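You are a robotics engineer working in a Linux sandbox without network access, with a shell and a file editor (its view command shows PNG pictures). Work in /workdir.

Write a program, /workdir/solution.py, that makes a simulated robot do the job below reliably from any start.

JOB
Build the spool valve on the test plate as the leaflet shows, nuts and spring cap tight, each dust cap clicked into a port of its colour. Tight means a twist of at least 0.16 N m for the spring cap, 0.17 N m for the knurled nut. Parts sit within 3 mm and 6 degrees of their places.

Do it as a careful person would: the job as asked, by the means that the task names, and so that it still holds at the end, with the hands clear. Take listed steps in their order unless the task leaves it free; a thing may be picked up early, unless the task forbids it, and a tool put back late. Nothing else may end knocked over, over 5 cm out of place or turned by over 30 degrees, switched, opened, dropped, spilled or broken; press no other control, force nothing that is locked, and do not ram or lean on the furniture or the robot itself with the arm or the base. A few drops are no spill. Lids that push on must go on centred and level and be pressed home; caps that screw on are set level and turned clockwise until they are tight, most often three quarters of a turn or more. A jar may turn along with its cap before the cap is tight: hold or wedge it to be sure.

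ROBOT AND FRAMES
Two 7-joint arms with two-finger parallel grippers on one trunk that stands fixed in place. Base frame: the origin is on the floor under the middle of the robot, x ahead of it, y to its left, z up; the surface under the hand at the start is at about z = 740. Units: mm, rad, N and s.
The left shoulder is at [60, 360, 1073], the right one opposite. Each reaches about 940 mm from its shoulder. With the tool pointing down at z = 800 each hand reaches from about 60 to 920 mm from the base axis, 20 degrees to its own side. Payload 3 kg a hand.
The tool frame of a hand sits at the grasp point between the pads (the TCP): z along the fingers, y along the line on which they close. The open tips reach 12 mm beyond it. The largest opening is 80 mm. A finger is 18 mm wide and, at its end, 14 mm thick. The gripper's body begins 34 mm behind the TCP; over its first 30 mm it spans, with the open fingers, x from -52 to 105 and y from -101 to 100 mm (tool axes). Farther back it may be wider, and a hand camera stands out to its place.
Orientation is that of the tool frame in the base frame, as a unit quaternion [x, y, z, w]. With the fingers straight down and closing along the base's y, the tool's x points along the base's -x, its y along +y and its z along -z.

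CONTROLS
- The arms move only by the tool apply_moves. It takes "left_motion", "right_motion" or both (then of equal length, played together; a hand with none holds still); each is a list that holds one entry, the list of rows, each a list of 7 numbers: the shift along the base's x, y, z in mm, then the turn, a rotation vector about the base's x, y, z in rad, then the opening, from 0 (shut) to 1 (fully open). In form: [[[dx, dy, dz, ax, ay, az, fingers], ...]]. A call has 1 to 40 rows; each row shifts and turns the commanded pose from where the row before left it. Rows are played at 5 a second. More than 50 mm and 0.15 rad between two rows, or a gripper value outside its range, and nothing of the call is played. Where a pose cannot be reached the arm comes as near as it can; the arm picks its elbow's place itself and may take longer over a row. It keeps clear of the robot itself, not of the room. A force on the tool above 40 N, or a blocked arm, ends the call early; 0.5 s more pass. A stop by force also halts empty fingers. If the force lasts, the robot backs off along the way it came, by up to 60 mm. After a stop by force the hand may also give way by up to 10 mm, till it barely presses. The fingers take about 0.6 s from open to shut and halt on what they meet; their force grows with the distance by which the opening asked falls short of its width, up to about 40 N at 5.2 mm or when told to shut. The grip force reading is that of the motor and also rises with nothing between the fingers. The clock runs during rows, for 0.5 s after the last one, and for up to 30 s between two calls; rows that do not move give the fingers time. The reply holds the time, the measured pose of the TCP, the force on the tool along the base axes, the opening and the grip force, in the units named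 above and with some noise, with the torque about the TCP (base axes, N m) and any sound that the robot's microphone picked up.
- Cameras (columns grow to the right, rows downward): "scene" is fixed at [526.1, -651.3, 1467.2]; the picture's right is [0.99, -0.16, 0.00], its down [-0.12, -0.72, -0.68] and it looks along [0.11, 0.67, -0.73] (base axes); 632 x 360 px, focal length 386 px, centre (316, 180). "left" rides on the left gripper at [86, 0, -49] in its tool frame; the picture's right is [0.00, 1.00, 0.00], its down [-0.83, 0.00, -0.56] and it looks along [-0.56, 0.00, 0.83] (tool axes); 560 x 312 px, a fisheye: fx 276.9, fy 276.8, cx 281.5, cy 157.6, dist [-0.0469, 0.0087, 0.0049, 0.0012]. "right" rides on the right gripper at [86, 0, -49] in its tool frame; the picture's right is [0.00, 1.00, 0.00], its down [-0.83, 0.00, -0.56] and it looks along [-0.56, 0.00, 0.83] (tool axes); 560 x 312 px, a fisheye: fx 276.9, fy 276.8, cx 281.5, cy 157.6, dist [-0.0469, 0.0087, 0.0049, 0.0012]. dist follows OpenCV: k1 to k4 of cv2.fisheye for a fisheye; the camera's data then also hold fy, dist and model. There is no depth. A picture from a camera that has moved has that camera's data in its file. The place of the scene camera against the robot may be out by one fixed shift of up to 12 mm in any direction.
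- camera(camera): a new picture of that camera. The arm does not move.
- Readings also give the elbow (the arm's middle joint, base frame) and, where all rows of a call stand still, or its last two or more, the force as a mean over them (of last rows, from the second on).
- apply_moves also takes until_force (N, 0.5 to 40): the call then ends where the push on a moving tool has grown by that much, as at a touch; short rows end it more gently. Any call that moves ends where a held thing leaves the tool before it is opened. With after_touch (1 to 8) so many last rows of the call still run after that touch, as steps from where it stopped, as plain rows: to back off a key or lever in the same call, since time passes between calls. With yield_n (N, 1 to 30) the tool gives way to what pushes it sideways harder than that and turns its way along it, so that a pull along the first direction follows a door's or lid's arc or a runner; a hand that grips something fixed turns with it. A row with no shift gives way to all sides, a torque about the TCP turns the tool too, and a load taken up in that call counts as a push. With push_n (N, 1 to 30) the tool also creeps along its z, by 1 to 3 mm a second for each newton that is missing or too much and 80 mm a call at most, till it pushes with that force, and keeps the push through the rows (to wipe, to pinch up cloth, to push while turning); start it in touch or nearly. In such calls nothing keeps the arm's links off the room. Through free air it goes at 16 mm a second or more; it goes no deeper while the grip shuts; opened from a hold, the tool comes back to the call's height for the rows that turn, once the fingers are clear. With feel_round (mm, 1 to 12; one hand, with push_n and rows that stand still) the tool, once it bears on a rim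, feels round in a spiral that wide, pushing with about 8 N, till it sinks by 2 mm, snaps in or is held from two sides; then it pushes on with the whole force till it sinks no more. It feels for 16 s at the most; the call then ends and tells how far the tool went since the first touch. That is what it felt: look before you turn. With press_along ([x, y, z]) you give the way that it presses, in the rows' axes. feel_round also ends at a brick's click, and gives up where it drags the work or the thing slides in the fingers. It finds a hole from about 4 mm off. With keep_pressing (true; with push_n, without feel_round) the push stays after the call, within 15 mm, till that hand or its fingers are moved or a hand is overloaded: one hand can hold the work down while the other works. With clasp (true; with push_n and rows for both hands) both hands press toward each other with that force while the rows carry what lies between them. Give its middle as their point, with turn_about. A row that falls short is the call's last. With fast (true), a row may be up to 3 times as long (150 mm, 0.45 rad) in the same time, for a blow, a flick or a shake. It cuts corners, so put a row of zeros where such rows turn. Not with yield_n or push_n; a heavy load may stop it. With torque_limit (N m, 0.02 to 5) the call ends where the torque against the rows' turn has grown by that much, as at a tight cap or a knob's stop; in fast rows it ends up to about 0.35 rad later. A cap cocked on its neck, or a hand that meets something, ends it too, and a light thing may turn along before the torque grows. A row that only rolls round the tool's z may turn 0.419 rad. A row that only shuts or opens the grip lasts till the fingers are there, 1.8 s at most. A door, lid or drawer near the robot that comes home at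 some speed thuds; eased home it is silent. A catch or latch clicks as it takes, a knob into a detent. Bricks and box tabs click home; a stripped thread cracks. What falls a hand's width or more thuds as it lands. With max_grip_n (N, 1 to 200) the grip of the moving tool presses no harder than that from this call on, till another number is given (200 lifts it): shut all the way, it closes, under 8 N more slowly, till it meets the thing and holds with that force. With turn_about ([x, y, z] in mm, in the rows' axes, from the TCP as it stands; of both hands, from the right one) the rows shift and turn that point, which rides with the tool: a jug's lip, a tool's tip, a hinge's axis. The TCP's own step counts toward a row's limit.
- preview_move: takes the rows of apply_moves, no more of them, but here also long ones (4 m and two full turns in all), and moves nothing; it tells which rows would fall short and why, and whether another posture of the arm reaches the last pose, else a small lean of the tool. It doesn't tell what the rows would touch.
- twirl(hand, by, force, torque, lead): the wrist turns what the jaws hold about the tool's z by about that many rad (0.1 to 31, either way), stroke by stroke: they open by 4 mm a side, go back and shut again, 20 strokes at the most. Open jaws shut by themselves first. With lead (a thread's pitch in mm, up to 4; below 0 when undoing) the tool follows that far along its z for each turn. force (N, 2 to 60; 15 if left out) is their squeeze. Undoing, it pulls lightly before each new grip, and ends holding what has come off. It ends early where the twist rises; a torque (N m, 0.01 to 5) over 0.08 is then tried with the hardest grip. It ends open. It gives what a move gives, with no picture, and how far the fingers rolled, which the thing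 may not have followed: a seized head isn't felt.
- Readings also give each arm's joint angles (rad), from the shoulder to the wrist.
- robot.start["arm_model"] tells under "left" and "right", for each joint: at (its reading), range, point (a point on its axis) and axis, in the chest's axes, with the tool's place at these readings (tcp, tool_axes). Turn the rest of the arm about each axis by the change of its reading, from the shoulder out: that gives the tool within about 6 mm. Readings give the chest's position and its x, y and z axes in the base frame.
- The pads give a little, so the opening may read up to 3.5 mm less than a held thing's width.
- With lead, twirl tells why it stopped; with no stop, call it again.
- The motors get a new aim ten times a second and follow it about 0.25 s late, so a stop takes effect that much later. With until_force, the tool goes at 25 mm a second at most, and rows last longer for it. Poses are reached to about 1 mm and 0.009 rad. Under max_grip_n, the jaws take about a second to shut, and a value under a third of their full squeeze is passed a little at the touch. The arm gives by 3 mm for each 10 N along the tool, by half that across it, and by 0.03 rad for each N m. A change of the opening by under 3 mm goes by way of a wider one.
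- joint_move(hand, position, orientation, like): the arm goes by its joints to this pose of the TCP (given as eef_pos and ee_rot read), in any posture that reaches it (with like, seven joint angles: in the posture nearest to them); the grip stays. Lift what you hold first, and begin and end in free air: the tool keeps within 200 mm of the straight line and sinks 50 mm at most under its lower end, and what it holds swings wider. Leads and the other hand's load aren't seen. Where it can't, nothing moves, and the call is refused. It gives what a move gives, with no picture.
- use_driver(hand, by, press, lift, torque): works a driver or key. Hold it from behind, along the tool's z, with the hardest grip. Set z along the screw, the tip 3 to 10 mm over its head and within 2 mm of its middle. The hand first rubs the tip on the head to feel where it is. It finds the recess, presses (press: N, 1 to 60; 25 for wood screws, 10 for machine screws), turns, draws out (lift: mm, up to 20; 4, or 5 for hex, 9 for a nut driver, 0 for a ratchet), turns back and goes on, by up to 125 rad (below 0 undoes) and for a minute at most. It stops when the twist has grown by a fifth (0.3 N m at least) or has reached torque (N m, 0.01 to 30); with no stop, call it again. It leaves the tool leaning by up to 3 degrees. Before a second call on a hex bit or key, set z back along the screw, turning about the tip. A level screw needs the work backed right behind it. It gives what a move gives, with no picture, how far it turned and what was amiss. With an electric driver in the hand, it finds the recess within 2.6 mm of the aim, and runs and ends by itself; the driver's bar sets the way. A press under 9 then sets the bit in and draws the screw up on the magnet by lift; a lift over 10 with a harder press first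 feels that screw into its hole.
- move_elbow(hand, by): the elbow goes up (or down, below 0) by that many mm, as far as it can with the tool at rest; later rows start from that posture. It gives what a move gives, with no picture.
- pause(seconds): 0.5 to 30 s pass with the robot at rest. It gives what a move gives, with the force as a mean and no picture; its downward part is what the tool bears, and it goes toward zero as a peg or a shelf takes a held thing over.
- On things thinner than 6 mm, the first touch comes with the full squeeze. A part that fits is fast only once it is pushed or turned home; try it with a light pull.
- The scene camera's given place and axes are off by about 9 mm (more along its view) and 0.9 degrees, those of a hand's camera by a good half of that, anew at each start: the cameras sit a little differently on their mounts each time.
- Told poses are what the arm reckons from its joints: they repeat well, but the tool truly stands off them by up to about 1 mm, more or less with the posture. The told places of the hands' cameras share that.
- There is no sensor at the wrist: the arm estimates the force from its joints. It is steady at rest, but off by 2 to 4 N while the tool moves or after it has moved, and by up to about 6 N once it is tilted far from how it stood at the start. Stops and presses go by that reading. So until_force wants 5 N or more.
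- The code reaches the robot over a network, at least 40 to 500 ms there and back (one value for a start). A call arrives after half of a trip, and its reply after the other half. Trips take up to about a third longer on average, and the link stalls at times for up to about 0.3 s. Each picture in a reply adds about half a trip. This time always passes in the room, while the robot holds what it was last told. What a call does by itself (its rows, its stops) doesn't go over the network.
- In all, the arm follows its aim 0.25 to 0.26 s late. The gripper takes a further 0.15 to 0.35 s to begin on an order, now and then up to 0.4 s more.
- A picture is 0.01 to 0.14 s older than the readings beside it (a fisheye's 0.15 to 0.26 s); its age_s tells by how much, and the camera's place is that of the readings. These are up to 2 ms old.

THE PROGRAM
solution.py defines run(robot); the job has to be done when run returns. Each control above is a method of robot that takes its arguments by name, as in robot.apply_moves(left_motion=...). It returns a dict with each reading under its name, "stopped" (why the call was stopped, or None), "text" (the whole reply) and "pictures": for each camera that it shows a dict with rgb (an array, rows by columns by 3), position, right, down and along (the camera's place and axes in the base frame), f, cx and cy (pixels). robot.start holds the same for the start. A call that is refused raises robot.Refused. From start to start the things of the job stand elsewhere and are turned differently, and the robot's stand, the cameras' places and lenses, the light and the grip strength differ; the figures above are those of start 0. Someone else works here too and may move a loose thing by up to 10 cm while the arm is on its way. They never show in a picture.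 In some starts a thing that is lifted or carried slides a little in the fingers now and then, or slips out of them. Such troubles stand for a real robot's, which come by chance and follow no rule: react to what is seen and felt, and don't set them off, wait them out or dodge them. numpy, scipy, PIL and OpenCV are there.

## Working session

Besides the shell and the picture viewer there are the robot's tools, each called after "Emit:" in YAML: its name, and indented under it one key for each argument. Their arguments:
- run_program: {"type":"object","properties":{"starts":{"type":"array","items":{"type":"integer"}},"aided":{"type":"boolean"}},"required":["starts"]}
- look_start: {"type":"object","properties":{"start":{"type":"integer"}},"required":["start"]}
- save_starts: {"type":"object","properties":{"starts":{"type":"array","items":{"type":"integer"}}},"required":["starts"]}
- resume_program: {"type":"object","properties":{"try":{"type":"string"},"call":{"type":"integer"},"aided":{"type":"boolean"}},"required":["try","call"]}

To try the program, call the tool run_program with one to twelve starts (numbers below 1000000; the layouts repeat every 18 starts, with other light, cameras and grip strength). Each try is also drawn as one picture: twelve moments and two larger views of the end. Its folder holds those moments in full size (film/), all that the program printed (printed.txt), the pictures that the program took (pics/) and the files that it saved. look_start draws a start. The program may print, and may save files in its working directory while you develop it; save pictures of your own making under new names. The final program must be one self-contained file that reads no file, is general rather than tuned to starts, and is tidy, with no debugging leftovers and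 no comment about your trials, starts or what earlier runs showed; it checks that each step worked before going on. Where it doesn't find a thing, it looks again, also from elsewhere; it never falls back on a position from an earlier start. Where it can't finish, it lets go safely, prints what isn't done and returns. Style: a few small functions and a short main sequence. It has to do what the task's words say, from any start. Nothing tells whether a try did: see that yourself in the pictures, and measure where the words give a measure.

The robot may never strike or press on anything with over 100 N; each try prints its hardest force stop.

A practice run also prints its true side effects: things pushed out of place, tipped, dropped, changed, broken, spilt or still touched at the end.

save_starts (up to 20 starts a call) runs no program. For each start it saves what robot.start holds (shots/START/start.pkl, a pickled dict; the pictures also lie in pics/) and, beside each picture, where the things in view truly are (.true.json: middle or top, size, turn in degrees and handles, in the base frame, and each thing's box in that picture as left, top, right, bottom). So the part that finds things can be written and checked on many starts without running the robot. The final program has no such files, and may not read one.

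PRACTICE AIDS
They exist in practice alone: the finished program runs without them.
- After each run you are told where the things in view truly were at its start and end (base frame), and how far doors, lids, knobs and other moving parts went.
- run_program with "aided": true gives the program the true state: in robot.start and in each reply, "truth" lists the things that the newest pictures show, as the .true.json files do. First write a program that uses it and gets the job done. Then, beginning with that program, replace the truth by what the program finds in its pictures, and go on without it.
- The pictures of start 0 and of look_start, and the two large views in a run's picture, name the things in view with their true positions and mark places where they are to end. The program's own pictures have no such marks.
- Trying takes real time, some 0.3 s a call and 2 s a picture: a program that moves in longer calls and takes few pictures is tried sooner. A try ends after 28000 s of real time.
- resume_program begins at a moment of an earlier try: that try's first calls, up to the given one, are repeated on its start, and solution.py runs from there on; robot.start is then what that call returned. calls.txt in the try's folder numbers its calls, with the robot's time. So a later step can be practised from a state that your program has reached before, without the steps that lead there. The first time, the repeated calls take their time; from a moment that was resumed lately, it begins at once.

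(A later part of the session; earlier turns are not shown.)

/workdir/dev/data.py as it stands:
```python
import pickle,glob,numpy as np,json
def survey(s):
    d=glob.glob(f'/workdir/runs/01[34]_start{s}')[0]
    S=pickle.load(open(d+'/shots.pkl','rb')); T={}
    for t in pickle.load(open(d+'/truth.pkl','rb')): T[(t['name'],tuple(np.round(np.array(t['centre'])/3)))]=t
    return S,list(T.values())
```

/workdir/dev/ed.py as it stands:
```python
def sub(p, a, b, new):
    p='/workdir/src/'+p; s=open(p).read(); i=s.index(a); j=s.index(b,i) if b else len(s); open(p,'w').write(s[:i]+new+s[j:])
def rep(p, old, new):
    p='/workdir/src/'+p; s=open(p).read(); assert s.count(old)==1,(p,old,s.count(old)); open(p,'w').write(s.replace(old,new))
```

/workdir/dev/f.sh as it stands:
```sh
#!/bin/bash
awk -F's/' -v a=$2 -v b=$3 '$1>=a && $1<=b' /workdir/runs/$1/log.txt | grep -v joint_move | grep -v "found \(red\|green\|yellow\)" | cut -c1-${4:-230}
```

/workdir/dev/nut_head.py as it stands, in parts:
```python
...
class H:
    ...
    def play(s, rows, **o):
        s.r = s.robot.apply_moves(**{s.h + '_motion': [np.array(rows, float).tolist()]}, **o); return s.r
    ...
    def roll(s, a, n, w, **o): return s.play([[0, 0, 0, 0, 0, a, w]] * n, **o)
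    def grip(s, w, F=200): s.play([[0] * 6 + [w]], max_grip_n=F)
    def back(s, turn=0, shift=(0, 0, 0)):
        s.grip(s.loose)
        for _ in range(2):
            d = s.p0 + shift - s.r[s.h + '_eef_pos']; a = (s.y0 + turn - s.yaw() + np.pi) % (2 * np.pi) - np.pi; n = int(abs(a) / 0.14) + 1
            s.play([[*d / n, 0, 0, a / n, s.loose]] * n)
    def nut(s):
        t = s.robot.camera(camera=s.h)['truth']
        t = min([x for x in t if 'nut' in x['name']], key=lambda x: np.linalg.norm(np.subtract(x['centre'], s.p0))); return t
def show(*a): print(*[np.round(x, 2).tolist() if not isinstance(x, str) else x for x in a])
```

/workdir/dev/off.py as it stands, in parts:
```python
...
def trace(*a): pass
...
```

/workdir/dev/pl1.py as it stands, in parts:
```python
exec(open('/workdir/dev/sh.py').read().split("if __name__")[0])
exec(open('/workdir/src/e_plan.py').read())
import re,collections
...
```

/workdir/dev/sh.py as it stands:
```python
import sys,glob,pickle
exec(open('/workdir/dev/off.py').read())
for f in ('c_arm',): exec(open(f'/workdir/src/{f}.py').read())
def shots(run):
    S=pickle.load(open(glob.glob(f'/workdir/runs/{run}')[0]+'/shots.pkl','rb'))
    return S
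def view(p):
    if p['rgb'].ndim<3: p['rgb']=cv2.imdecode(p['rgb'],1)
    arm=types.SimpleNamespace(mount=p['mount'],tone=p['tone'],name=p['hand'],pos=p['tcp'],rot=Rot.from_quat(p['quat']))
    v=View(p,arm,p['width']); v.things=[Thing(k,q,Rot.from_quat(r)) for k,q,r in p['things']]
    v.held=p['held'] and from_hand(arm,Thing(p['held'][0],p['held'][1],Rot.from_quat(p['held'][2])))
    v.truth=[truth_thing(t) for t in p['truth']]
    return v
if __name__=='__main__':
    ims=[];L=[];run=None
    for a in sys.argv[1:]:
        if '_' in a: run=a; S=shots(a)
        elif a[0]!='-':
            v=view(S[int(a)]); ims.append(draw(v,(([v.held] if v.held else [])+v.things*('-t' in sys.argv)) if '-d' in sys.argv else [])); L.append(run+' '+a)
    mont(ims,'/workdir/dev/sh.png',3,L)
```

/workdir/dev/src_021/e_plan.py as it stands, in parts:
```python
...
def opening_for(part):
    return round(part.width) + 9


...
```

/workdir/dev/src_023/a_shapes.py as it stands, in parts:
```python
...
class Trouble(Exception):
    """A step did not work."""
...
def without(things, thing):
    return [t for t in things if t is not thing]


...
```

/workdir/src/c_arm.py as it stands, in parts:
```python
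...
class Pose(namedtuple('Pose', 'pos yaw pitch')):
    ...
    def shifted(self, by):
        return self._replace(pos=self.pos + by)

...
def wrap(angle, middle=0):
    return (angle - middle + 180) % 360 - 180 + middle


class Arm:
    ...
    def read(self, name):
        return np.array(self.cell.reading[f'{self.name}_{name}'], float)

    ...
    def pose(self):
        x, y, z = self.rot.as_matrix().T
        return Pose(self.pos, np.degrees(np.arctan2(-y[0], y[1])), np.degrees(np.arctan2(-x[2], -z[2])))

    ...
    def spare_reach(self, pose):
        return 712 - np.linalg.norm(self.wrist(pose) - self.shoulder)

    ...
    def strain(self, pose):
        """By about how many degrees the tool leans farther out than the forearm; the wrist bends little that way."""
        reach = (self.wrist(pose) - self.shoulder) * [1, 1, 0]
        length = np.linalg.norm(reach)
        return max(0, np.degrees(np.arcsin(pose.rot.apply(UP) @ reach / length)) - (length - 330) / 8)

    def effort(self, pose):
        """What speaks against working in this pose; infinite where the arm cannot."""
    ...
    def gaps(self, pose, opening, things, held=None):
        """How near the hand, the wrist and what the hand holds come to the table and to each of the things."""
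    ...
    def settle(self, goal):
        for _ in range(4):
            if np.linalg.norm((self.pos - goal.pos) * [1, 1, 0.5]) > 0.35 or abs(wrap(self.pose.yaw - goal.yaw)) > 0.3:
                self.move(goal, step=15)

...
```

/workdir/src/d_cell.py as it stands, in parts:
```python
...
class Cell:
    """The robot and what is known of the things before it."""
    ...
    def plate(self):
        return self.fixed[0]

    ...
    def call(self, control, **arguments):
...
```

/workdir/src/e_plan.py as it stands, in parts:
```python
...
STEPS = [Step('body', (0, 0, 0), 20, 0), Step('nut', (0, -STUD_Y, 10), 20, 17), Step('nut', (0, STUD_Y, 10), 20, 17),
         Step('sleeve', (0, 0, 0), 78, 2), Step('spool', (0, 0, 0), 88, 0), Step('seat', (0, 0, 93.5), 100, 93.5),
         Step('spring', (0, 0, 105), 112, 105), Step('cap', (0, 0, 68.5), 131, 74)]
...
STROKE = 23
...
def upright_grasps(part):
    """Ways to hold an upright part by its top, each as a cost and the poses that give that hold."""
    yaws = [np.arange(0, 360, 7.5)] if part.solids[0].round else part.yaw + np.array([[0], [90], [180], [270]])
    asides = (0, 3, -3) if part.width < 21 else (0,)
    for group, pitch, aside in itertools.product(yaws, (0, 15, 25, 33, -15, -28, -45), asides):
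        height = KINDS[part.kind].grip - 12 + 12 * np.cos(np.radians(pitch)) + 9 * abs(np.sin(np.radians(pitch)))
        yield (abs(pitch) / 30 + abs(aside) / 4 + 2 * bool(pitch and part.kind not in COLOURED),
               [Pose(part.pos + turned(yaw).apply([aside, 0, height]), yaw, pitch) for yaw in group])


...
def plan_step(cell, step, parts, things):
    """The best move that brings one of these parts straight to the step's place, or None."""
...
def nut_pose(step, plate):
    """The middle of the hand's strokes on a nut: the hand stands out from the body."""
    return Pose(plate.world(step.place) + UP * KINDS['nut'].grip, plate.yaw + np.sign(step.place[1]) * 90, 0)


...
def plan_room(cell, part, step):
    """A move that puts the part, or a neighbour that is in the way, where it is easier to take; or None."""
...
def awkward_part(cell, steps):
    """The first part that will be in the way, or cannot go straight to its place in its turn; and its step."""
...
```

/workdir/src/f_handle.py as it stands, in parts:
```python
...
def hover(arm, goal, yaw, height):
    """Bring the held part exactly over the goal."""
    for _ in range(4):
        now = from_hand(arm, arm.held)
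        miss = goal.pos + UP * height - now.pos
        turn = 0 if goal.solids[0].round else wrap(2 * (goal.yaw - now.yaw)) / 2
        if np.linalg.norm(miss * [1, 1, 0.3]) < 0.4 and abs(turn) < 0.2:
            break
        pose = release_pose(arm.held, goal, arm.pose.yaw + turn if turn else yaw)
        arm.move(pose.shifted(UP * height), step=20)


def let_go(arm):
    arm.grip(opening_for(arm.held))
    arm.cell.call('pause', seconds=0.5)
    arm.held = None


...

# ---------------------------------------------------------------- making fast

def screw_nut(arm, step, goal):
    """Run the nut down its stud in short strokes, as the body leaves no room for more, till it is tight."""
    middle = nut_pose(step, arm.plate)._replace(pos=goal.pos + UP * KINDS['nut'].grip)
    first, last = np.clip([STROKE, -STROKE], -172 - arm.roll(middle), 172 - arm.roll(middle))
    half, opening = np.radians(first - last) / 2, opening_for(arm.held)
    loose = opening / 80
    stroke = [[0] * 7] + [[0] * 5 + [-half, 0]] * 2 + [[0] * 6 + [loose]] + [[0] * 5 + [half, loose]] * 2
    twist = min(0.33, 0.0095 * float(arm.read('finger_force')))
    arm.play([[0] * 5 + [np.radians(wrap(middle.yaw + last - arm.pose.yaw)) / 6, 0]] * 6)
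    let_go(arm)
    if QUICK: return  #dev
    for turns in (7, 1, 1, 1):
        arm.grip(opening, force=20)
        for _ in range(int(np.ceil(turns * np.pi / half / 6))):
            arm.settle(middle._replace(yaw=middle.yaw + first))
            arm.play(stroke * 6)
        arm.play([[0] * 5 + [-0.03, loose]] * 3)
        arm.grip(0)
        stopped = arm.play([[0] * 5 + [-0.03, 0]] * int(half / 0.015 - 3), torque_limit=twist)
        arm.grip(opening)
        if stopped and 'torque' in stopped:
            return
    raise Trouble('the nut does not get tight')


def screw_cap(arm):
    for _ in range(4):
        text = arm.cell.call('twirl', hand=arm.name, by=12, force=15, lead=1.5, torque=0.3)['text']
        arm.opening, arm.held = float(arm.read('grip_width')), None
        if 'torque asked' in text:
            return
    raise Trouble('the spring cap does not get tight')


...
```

```bash
cd /workdir && for f in runs/02[1-4]*/log.txt; do grep -m1 " shut " $f | awk '{printf "%s ", $NF}'; done; echo; cat dev/nut_head.py > solution.py; cat >> solution.py <<'E'
def run(robot):
    s = H(robot); print(s.nut()['yaw'])
    def undo():
        s.back(-0.75); s.grip(0); s.roll(0.1, 6, 0); s.grip(s.loose); return s.nut()['yaw']
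    for dz, push, a in ((0, 0, -0.05), (0, 15, -0.05), (3, 15, -0.05), (5, 15, -0.05), (-3, 0, -0.05), (3, 0, -0.05), (0, 0, -0.35)):
        out = [undo()]
        for k in range(6):
            s.back(0, (0, 0, dz)); s.grip(0, 19); f = s.r[s.h + '_finger_force']
            if push: s.play([[0] * 7] * 5 + [[0, 0, 0, 0, 0, a, 0]] * int(-0.7 / a), push_n=push)
            else: s.roll(a, int(-0.7 / a), 0)
            z, F = s.r[s.h + '_eef_pos'][2], s.r[s.h + '_ft_force']
            s.grip(s.loose)
            if k in (1, 3, 5): out.append(s.nut()['yaw'])
        show('dz', dz, 'push', push, a, 'F', f, out, z, F)
E
```

```text
29.5 32.3 40.5 39.2 41.4 41.7 41.0 39.2 21.7 29.2 30.0 39.5 38.6 41.4 40.6 39.0 21.7 29.5 42.9 29.7 22.9 31.9 40.9 35.0 25.2 35.5 28.8 34.8 21.9 28.1 31.7 30.0 35.5 31.4 21.5 42.9 25.4 31.7 38.2 43.1 
```

Emit:
resume_program:
  try: "024_start109"
  call: 308
  aided: true

```text
start 109: the program ran to its end; ended at 1301 s after 323 calls; force stops 3, the hardest at 40 N; side effects: none; picture: runs/029_start109/film.png
truly, at the start (base frame, mm): valve body middle [741.0, 303.0, 779.0], turned -55.0 degrees; bronze sleeve middle [681.0, 172.0, 784.0], turned 171.0 degrees; passed spool middle [487.0, 310.0, 790.0], turned -115.0 degrees; spring seat middle [773.0, 137.0, 750.0], turned -170.0 degrees; coil spring middle [556.0, 359.0, 753.0], turned -40.0 degrees; spring cap middle [703.0, -149.0, 775.0], turned -166.0 degrees; knurled nut middle [752.0, -22.0, 748.0], turned -160.0 degrees; knurled nut middle [387.0, -133.0, 748.0], turned -140.0 degrees; red dust cap middle [631.0, -336.0, 751.0], turned -180.0 degrees; yellow dust cap middle [462.0, 113.0, 751.0], turned -88.0 degrees; yellow dust cap middle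 [733.0, -297.0, 751.0], turned -90.0 degrees; green dust cap middle [590.0, -127.0, 751.0], turned -81.0 degrees; plug holder middle [561.0, -255.0, 750.0], turned -90.0 degrees
truly, at the end (base frame, mm): valve body middle [651.0, 21.0, 804.0], turned -90.0 degrees; bronze sleeve middle [681.0, 172.0, 784.0], turned 171.0 degrees; passed spool middle [487.0, 310.0, 790.0], turned -115.0 degrees; coil spring middle [556.0, 359.0, 753.0], turned -40.0 degrees; spring cap middle [703.0, -149.0, 775.0], turned -166.0 degrees; knurled nut middle [651.0, 78.0, 783.0], turned 150.0 degrees; knurled nut middle [651.0, -38.0, 783.0], turned 49.0 degrees; red dust cap middle [631.0, -336.0, 751.0], turned -180.0 degrees; yellow dust cap middle [462.0, 113.0, 751.0], turned -88.0 degrees; yellow dust cap middle [733.0, -297.0, 751.0], turned -90.0 degrees; green dust cap middle [590.0, -127.0, 751.0], turned -81.0 degrees; leaflet middle [919.0, -50.0, 873.0], turned -88.0 degrees; plug holder middle [561.0, -255.0, 750.0], turned -90.0 degrees
148.0
dz 0 push 0 -0.05 F 18.3 [178.0, 153.0, 152.0, 152.0] 793.3 [1.3, 2.2, 0.9]
dz 0 push 15 -0.05 F 19.1 [-180.0, 150.0, 150.0, 149.0] 791.4 [-3.6, -2.6, 15.0]
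dz 3 push 15 -0.05 F 18.4 [179.0, 152.0, 151.0, 150.0] 791.4 [-3.8, -2.7, 14.2]
dz 5 push 15 -0.05 F 17.7 [179.0, 153.0, 152.0, 152.0] 797.5 [-5.4, -0.1, 14.6]
dz -3 push 0 -0.05 F 18.5 [-180.0, 153.0, 152.0, 151.0] 790.3 [3.7, 2.7, 0.3]
dz 3 push 0 -0.05 F 18.6 [180.0, 154.0, 153.0, 153.0] 796.6 [0.4, 0.1, 2.7]
dz 0 push 0 -0.35 F 18.3 [-179.0, 153.0, 151.0, 150.0] 792.9 [-1.9, -1.8, 2.7]
```

```bash
cd /workdir; grep -c "" src/*.py | head -3; grep -n "self.side \* np.arctan2" src/c_arm.py; grep -h -B1 "placed" runs/024_start*/log.txt | grep sighting | sed 's/[][]/ /g' | awk '{k=$4; n[k]++; z=$7; if(!(k in lo)||z<lo[k])lo[k]=z; if(!(k in hi)||z>hi[k])hi[k]=z; r=sqrt($5*$5+$6*$6); if(r>R[k])R[k]=r} END{for(k in n) print k,n[k],lo[k],hi[k],R[k]}'; dev/f.sh 024_start105 150 420 210 | grep -v "found \(nut\|seat\|spring\|spool\|sleeve\|cap\)"; grep -n "\[2[3-9]\]\|\[4[0-5]\]" runs/024_start105/log.txt | grep "body" | cut -c1-140
```

```text
src/a_shapes.py:184
src/b_vision.py:339
src/c_arm.py:250
213:        posture = [-self.side * np.arctan2(y, x), out / 330, 0, 2.2 - out / 390, 0, 1, last]
cap 11 -0.86 0.24 1.05688
nut 22 -1.52 0.55 0.664831
red 11 -0.21 1.11 0.780256
body 11 -1.56 -0.28 1.25603
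yellow 22 -0.2 0.59 0.558032
seat 11 -1.42 0.54 1.14691
spool 11 -2.49 -0.47 0.917878
spring 11 -2.23 0.88 1.30361
green 11 0.03 0.64 0.390128
sleeve 11 -2.93 -0.08 1.0246
152s/463/53 #88    sighting cap [-0.32 -0.36  0.  ] edges 0.30 colour 0.97
152s/463/53 #88 [20] above cap [ 854.07 -280.54  739.92] yaw -60.6 tilt 0.0 err [-0.93 -1.54 -1.08] tilt 0 yaw 8.0
160s/472/53 #96 [21] close cap [ 854.09 -280.51  739.8 ] yaw -60.6 tilt 0.0 err [-0.91 -1.51 -1.2 ] tilt 0 yaw 8.0
166s/479/53 #101 shut [17.04 -0.13 61.18] 42.8 31.4
167s/481/53 #102   >  {'until_force': 15} r [ 854.6 -280.1  812.6] F [-1.3, -1.2, -0.7] T 0.04 w 42.80 []
176s/497/54 #105   >  {'until_force': 6} r [ 540.3 -110.2  812.2] F [-1.5, -1.4, 1.4] T 0.09 w 42.80 ['stopped in row 4 (right hand): FORCE']
180s/511/64 #109 STEP body [854.61  -3.15 740.  ] up True right y36 p33 > y0 p33 at [750.3  -80.33 764.59] cost 4.3
199s/530/64 #115    sighting body [1.1  4.52 0.  ] edges 0.18 colour 0.13
222s/558/65 #130    sighting body [0.84 0.9  0.  ] edges 0.09 colour 0.00
229s/564/65 #133 TROUBLE the body is not where it was
274s/634/73 #171 [37] found body [892.79  71.84 740.  ] yaw -138.9 tilt 0.0 err [-0.21 -1.16 -0.25] tilt 0 yaw -49.0 0.92 True True
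327s/724/108 #185 [40] examined body [892.35  73.13 740.  ] yaw -138.9 tilt 0.0 err [-0.65  0.13 -0.25] tilt 0 yaw -49.0 score 0.85 next [(np.float64(0.85), np.float64(1.0), 41), (np.float64(0.85), np.float64(1
365s/775/116 #200 [43] examined spool [689.82 135.04 740.  ] yaw -101.3 tilt 0.0 err [-1.18  0.04 -0.5 ] tilt 0 yaw -105.0 score 0.85 next [(np.float64(0.84), np.float64(1.0), -15), (np.float64(0.83), np.float6
365s/775/116 #200 TROUBLE there is no way to take the body
419s/855/123 #238 [55] found body [892.67  71.74 740.  ] yaw -138.8 tilt 0.0 err [-0.33 -1.26 -0.25] tilt 0 yaw -49.0 0.92 True True
67:327s/724/108 #185 [40] examined body [892.35  73.13 740.  ] yaw -138.9 tilt 0.0 err [-0.65  0.13 -0.25] tilt 0 yaw -49.0 score 0.85 next 
```

```bash
cd /workdir && cat dev/p4.py; cat dev/p6.py | head -60
```

```text
import glob,sys
exec(open('/workdir/dev/off.py').read())
for f in ('c_arm','d_cell','e_plan'): exec(open(f'/workdir/src/{f}.py').read())
from data import survey as survey0
HEAD=49
def d(m): return f"{m.arm.name[0]} y{wrap(m.grasp.yaw):.0f} p{m.grasp.pitch:.0f}>{wrap(m.release.yaw):.0f},{m.release.pitch:.0f} c{m.cost:.1f}"
def setup(s):
    S,T=survey0(s); TT=[truth_thing(t) for t in T]
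    for t,q in zip(list(TT),T):
        if q['tilt']>45 and t.kind=='yellow': TT[TT.index(t)]=Thing('yellow',np.array(q['centre'])-turned(HEAD,90).apply(UP*11),turned(HEAD,90))
    cell=Cell(types.SimpleNamespace(start={})); cell.fixed=[Thing('plate',PL[s]),Thing('walls',PL[s])]+[t for t in TT if t.kind in('leaflet','holder')]; cell.loose=[t for t in TT if t.kind not in('leaflet','holder')]
    return cell
def job(s):
    cell=setup(s); out=f'{s}: '; t0=time.time()
    for i in range(12):
        x=awkward_part(cell,STEPS)
        if not x: break
        try: m=plan_room(cell,*x)
        except Trouble as e: out+=str(e)+'!!!'; break
        out+=f'\n   ({x[0].kind}/{x[1].kind}) {m.part.kind} {m.part.pos[:2]} {d(m)} to {m.goal.pos} up {m.goal.upright}'
        cell.loose.remove(m.part); cell.loose.append(m.goal)
    out+='\n   '
    for step in STEPS:
        m=plan_step(cell,step,cell.loose,cell.things)
        if not m: out+='FAIL'; break
        if m.grasp.pitch and step.kind not in COLOURED or abs(m.grasp.pitch)>30 or m.cost>6: out+=f'{step.kind} {d(m)}; '
        cell.loose.remove(m.part); cell.fixed.append(m.goal)
    return out+f' {time.time()-t0:.0f}s'
if __name__=='__main__':
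  from multiprocessing import Pool
  with Pool(2) as P:
    for o in P.imap(job,[int(a) for a in sys.argv[1:]] or range(18)): print(o,flush=True)
exec(open("/workdir/dev/p5.py").read().split("\ndef job")[0])
def make(seed):
    rng=np.random.default_rng(seed); lay=int(rng.integers(18)); cell=setup(lay); k=int(rng.integers(12)); 
    if len(sys.argv)>3: k=int(rng.choice([i for i,s in enumerate(STEPS) if s.kind in sys.argv[3:]]))
    for st in STEPS[:k+1]:
        cell.loose.remove(next(p for p in cell.loose if p.kind==st.kind))
        if st is not STEPS[k]: cell.fixed.append(placed(st,cell.plate))
    kind=STEPS[k].kind; R=[r for r in rests(kind) if r[0] not in (70,110)]
    while True:
        pitch,lift=R[1] if rng.random()<.6 else R[rng.integers(len(R))]
        p=rest_at(kind,pitch,lift,cell.plate.world([-30,0,0])[:2]+rng.normal(0,[80,110]),rng.uniform(-180,180),cell.fixed[:4])
        if min(t.distance(p.skin(4)).min() for t in cell.things)>-.7: break
    # half of the lying ones roll on till they touch something
    if pitch==90 and rng.random()<.5 and p.middle[2]<765:
        way=np.cross(UP,p.axes[:,2]); way*=np.sign(way@(cell.plate.pos-p.pos))
        for _ in range(120):
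            q=Thing(kind,p.pos+way,p.rot)
            if min(t.distance(q.skin(4)).min() for t in cell.things)<.3: break
            p=q
    cell.loose.append(p); return cell,k,p,lay,pitch
def job(seed):
    t0=time.time(); cell,k,p,lay,pitch=make(seed); ok,out=solve(cell,STEPS[k:k+1])
    return ok,f'{seed} L{lay} {p.kind} t{pitch} at {cell.plate.local(p.middle).round()} y{p.yaw:.0f} {out} {time.time()-t0:.0f}s'
if __name__=='__main__':
  from multiprocessing import Pool
  n=0
  with Pool(2) as P:
    for ok,o in P.imap(job,range(int(sys.argv[1]),int(sys.argv[2]))):
        n+=ok
        if not ok or 'askew' in o: print(ok,o[:230],flush=True)
  print(n,'solved')
```

```bash
cd /workdir && cat dev/p5.py | head -40; cat > dev/t5.py <<'E'
import sys; sys.argv=['x']
exec(open('/workdir/dev/sh.py').read().split("if __name__")[0])
for f in ('d_cell','e_plan'): exec(open(f'/workdir/src/{f}.py').read())
S=shots('024_start105'); TH=view(S[43]).things
cell=Cell(types.SimpleNamespace(start={})); cell.fixed=[t for t in TH if t.kind not in PARTS]; cell.loose=[t for t in TH if t.kind in PARTS]
for t in TH: print(t.kind,t.pos,round(t.yaw))
part=[t for t in TH if t.kind=='body'][0]
for extra,poses in upright_grasps(part):
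    p=poses[0]
    for arm in cell.arms:
        e=arm.effort(p); others=without(cell.things,part)
        g=arm.gaps(p,53,[part]+others); k=g.argmin()
        if arm.spare_reach(p)>-25: print(arm.name,round(wrap(p.yaw)),p.pitch,'spare',round(arm.spare_reach(p)),round(arm.spare_reach(p.shifted(UP*90))),'roll',round(arm.roll(p)),'strain',round(arm.strain(p)),'eff',round(e,1),'gap',g.min().round(),(['table','self']+[t.kind for t in others])[k])
E
OMP_NUM_THREADS=1 python3 dev/t5.py;  OMP_NUM_THREADS=1 python3 dev/sh.py 024_start105 38 39 40
```

```text
exec(open('/workdir/dev/p4.py').read().split("def job")[0])
def rest_at(kind,pitch,lift,xy,yaw,known):
    rot=turned(yaw,pitch); z=ground(np.array([[*xy,0.]]),known)[0]
    return Thing(kind,np.array([*xy,z+lift])-(rot.apply(Thing(kind,[0,0,0]).middle) if 0<pitch<180 else 0),rot)
def solve(cell,steps):
    out=[]
    for i in range(7):
        x=awkward_part(cell,steps)
        if not x: return True,out
        m=plan_room(cell,*x)
        if not m: return False,out+['NONE']
        out.append(f"{m.part.kind} {m.arm.name[0]} p{m.grasp.pitch:.0f}>{m.release.pitch:.0f}{'' if squarely(in_hand(m.grasp,m.part)) else ' askew'} c{m.cost:.1f} t{np.degrees(np.arccos(np.clip(m.goal.axes[2,2],-1,1))):.0f}")
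        cell.loose.remove(m.part); cell.loose.append(m.goal)
    return False,out
def job(a):
    kind,(pitch,lift)=a; t0=time.time()
    cell=setup(9); cell.loose=[rest_at(kind,pitch,lift,(520,200),30,[])]
    return kind,pitch,*solve(cell,[last_step(kind)]),round(time.time()-t0)
if __name__=='__main__':
  from multiprocessing import Pool
  with Pool(2) as P:
    for o in P.imap(job,[(k,r) for k in sys.argv[1:] or ['body','nut','sleeve','spool','seat','spring','cap','red'] for r in rests(k)[1:] if r[0] not in (70,110)]): print(*o,flush=True)
plate [750.3  -80.33 764.59] 0
walls [750.3  -80.33 764.59] 0
leaflet [960.36 -28.85 741.  ] -5
holder [ 713.79 -379.    740.  ] 179
sleeve [559.38 143.26 740.  ] 51
red [ 684.55 -263.39  740.  ] 8
green [639.91 -40.86 740.  ] -44
yellow [ 576.07 -283.06  740.  ] 159
yellow [ 844.83 -157.23  740.  ] -177
cap [ 541.14 -109.78  740.  ] -70
spool [689.92 134.83 740.  ] -16
nut [ 662.13 -216.89  740.  ] -85
nut [ 598.11 -338.75  740.  ] 0
seat [821.69 174.55 740.  ] 62
spring [643.09  70.52 740.  ] -40
body [892.35  73.13 740.  ] -139
left -49 25 spare -20 -12 roll 15 strain 0 eff inf gap 4.0 self
left -49 33 spare -7 4 roll 15 strain 0 eff inf gap 4.0 self
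left 131 -28 spare -15 -5 roll -165 strain 0 eff inf gap 4.0 self
left 131 -45 spare 7 22 roll -165 strain 0 eff inf gap -16.0 spool
```

View /workdir/dev/sh.png

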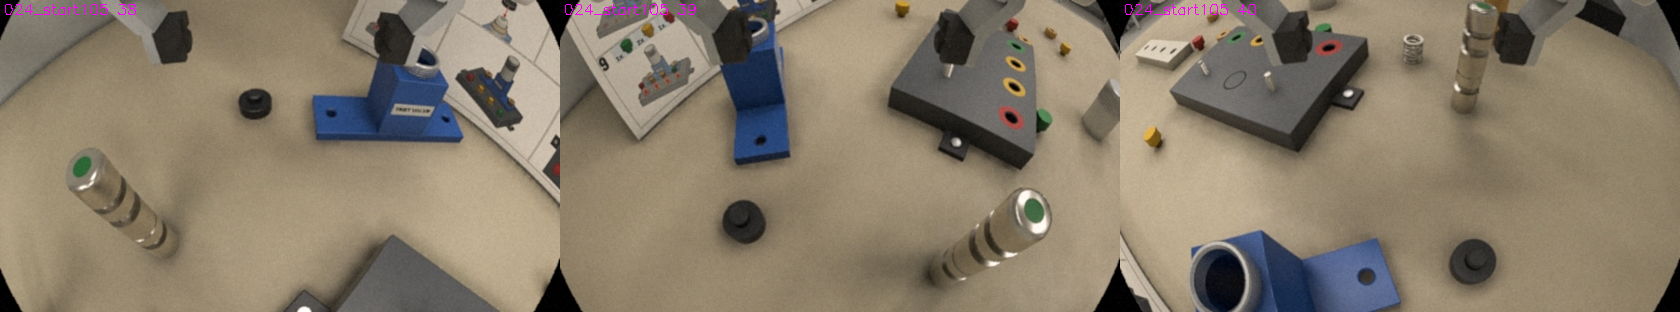

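```bash
cd /workdir && cat > dev/e1.py <<'E'
exec(open('/workdir/dev/ed.py').read())
rep('e_plan.py',"(0, 15, 25, 33, -15, -28, -45), asides)","(0, 15, 25, 33, 44, -15, -28, -45, -54), asides)")
sub('f_handle.py','def screw_nut(','def screw_cap(','''def bears_twist(arm, angle, twist):
    """Whether the part between the open fingers stands up to that twist, within a turn of the hand by that angle."""
    opening = arm.opening
    arm.play([[0] * 5 + [-0.03, opening / 80]] * 3)
    arm.grip(0, NUT_GRIP)
    stopped = arm.play([[0] * 5 + [-0.03, 0]] * int(angle / 0.03 - 3), torque_limit=twist)
    arm.grip(opening, NUT_GRIP)
    return 'torque' in (stopped or '')


def screw_nut(arm, step, goal):
    """Run the nut down its stud in short strokes, as the body leaves no room for more. Once it is home, the
    strokes tighten it till the pads slip."""
    middle = nut_pose(step, arm.plate)._replace(pos=goal.pos + UP * KINDS['nut'].grip)
    first, last = np.clip([STROKE, -STROKE], -172 - arm.roll(middle), 172 - arm.roll(middle))
    angle, loose = np.radians(first - last), opening_for(arm.held) / 80
    stroke = [[0] * 7] + [[0] * 5 + [-angle / 2, 0]] * 2 + [[0] * 6 + [loose]] + [[0] * 5 + [angle / 2, loose]] * 2
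    arm.play([[0] * 5 + [np.radians(wrap(middle.yaw + last - arm.pose.yaw)) / 6, 0]] * 6)
    let_go(arm)
    if QUICK: return  #dev
    arm.grip(arm.opening, NUT_GRIP)
    for turns in np.arange(1, 30) * 6 * (first - last) / 360:
        arm.settle(middle._replace(yaw=middle.yaw + first))
        arm.play(stroke * 6)
        if turns > NUT_TURNS and bears_twist(arm, angle, 0.18):
            return
    raise Trouble('the nut does not get tight')


''')
rep('f_handle.py','''# ---------------------------------------------------------------- making fast

''','''# ---------------------------------------------------------------- making fast

NUT_TURNS, NUT_GRIP = 7.2, 30


''')
rep('f_handle.py','''    for _ in range(4):
        text = arm.cell.call('twirl\'''','''    for _ in range(6):
        text = arm.cell.call('twirl\'''')
E
python3 dev/e1.py; cat > dev/x4.py <<'E'
_cap, _nut = screw_cap, screw_nut
def true_yaw(arm, name):
    t = arm.cell.robot.camera(camera=arm.name).get('truth') or []; STATE['n'] += 1
    t = [x for x in t if x['name'] == name]
    return min(t, key=lambda x: np.linalg.norm(x['centre'] - arm.pos))['yaw'] if t else None
def ladder(arm, name, forces, opening):
    out = [true_yaw(arm, name)]; base = arm.pose
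    if name == 'knurled nut': base = base._replace(yaw=arm.plate.yaw + np.sign(arm.pos[1] - arm.plate.pos[1]) * 90 + 20)
    elif abs(arm.roll(base)) > 100: base = base._replace(yaw=base.yaw - arm.roll(base))
    for F in forces:
        for k in range(2):
            arm.grip(opening); arm.settle(base); arm.grip(0, F); f = float(arm.read('finger_force')); arm.play([[0] * 5 + [-0.1, 0]] * 5)
        arm.grip(opening); out.append((f, true_yaw(arm, name)))
    trace('LADDER', name, out)
def screw_cap(arm): _cap(arm); ladder(arm, 'spring cap', (8, 11, 14, 18), 56)
def screw_nut(arm, step, goal): _nut(arm, step, goal); ladder(arm, 'knurled nut', (30,), 33)
E
OMP_NUM_THREADS=1 python3 - <<'E'
exec(open('/workdir/dev/t5.py').read().split("for t in TH: print")[0])
def d(m): return m and f"{m.part.kind} {m.arm.name[0]} y{wrap(m.grasp.yaw):.0f} p{m.grasp.pitch:.0f}>{wrap(m.release.yaw):.0f},{m.release.pitch:.0f} c{m.cost:.1f} {m.goal.pos}"
for i in range(4):
    x=awkward_part(cell,STEPS)
    if not x: break
    m=plan_room(cell,*x); print(x[0].kind,d(m))
    if not m: break
    cell.loose.remove(m.part); cell.loose.append(m.goal)
print(d(plan_step(cell,STEPS[0],cell.loose,cell.things)))
E
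OMP_NUM_THREADS=1 timeout 500 python3 dev/p4.py 2>&1 | cut -c1-200 | grep -v "^ *[0-9]*s$"
```

```text
body None
None
0: 
   seat l y165 p-15>-90,-15 c6.9;  26s
1: 
2: 
   (sleeve/sleeve) sleeve [770.  35.] l y-60 p0>-90,0 c0.7 to [440.5  30.  740. ] up True
3: 
   (green/green) green [709.   9.] l y0 p0>-90,0 c0.8 to [440.5  20.  740. ] up True
   seat r y82 p15>75,15 c6.7;  46s
4: 
   body r y7 p25>0,25 c3.8;  31s
5: 
   (sleeve/sleeve) sleeve [765.  59.] l y-68 p0>-90,0 c0.5 to [490.5 -30.  740. ] up True
   (nut/nut) nut [ 860. -151.] r y22 p15>90,15 c3.4 to [ 490.5 -150.   740. ] up True
   (cap/cap) cap [811.  -9.] l y-38 p25>-120,25 c3.4 to [400.5  60.  740. ] up True
   spring l y-38 p25>-75,25 c4.2;  26s
6: 
   (nut/nut) nut [ 836. -207.] r y-8 p15>120,15 c3.5 to [ 430.5 -120.   740. ] up True
   (yellow/yellow) yellow [834. -13.] r y38 p25>120,25 c2.6 to [400.5  30.  740. ] up True
7: 
   (nut/nut) nut [805. -55.] r y22 p15>120,15 c3.3 to [ 400.5 -140.   740. ] up True
   (yellow/yellow) yellow [ 752. -125.] r y0 p0>90,0 c1.9 to [490.5  70.  740. ] up True
8: 
   (nut/nut) nut [ 500. -164.] r y120 p0>90,0 c0.8 to [430.5 110.  740. ] up True
   (nut/nut) nut [ 759. -154.] r y60 p0>90,0 c0.1 to [490.5  20.  740. ] up True
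   yellow r y38 p33>60,33 c3.3;  27s
9: 
10: 
11: 
12: 
   (sleeve/sleeve) sleeve [794.   6.] r y45 p25>120,25 c3.0 to [430.5 -80.  740. ] up True
   (nut/nut) nut [800. -44.] r y38 p15>90,15 c3.2 to [490.5  10.  740. ] up True
   yellow r y90 p33>75,33 c4.0;  33s
13: 
   (nut/nut) nut [ 844. -112.] r y45 p15>90,15 c3.8 to [510.5 -80.  740. ] up True
   (cap/cap) cap [ 864. -237.] r y30 p25>105,25 c2.9 to [ 450.5 -200.   740. ] up True
   (yellow/yellow) yellow [ 758.78 -241.3 ] r y49 p0>135,0 c1.6 to [488.28  32.22 749.7 ] up False
   (yellow/yellow) yellow [488.28  32.22] r y135 p-53>150,37 c3.8 to [450.5  40.  740. ] up True
   (green/green) green [ 805. -167.] r y0 p0>90,0 c1.5 to [420.5 -50.  740. ] up True
   sleeve r y45 p15>60,15 c5.6; spool l y-52 p25>-60,25 c4.5; seat l y-15 p25>-60,25 c4.5; spring l y-60 p25>-45,25 c3.8;  61s
14: 
   (sleeve/sleeve) sleeve [747.  33.] l y-68 p0>-105,0 c0.8 to [ 410.5 -110.   740. ] up True
15: 
   (cap/cap) cap [ 855. -279.] r y22 p15>75,15 c2.7 to [ 540.5 -110.   740. ] up True
   body r y36 p33>0,33 c4.3; spool l y-68 p25>-60,25 c4.5; seat l y-60 p25>-60,25 c4.3; yellow r y82 p33>60,33 c3.6;  31s
16: 
17: 
   yellow r y-180 p25>75,25 c7.7;  27s
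```

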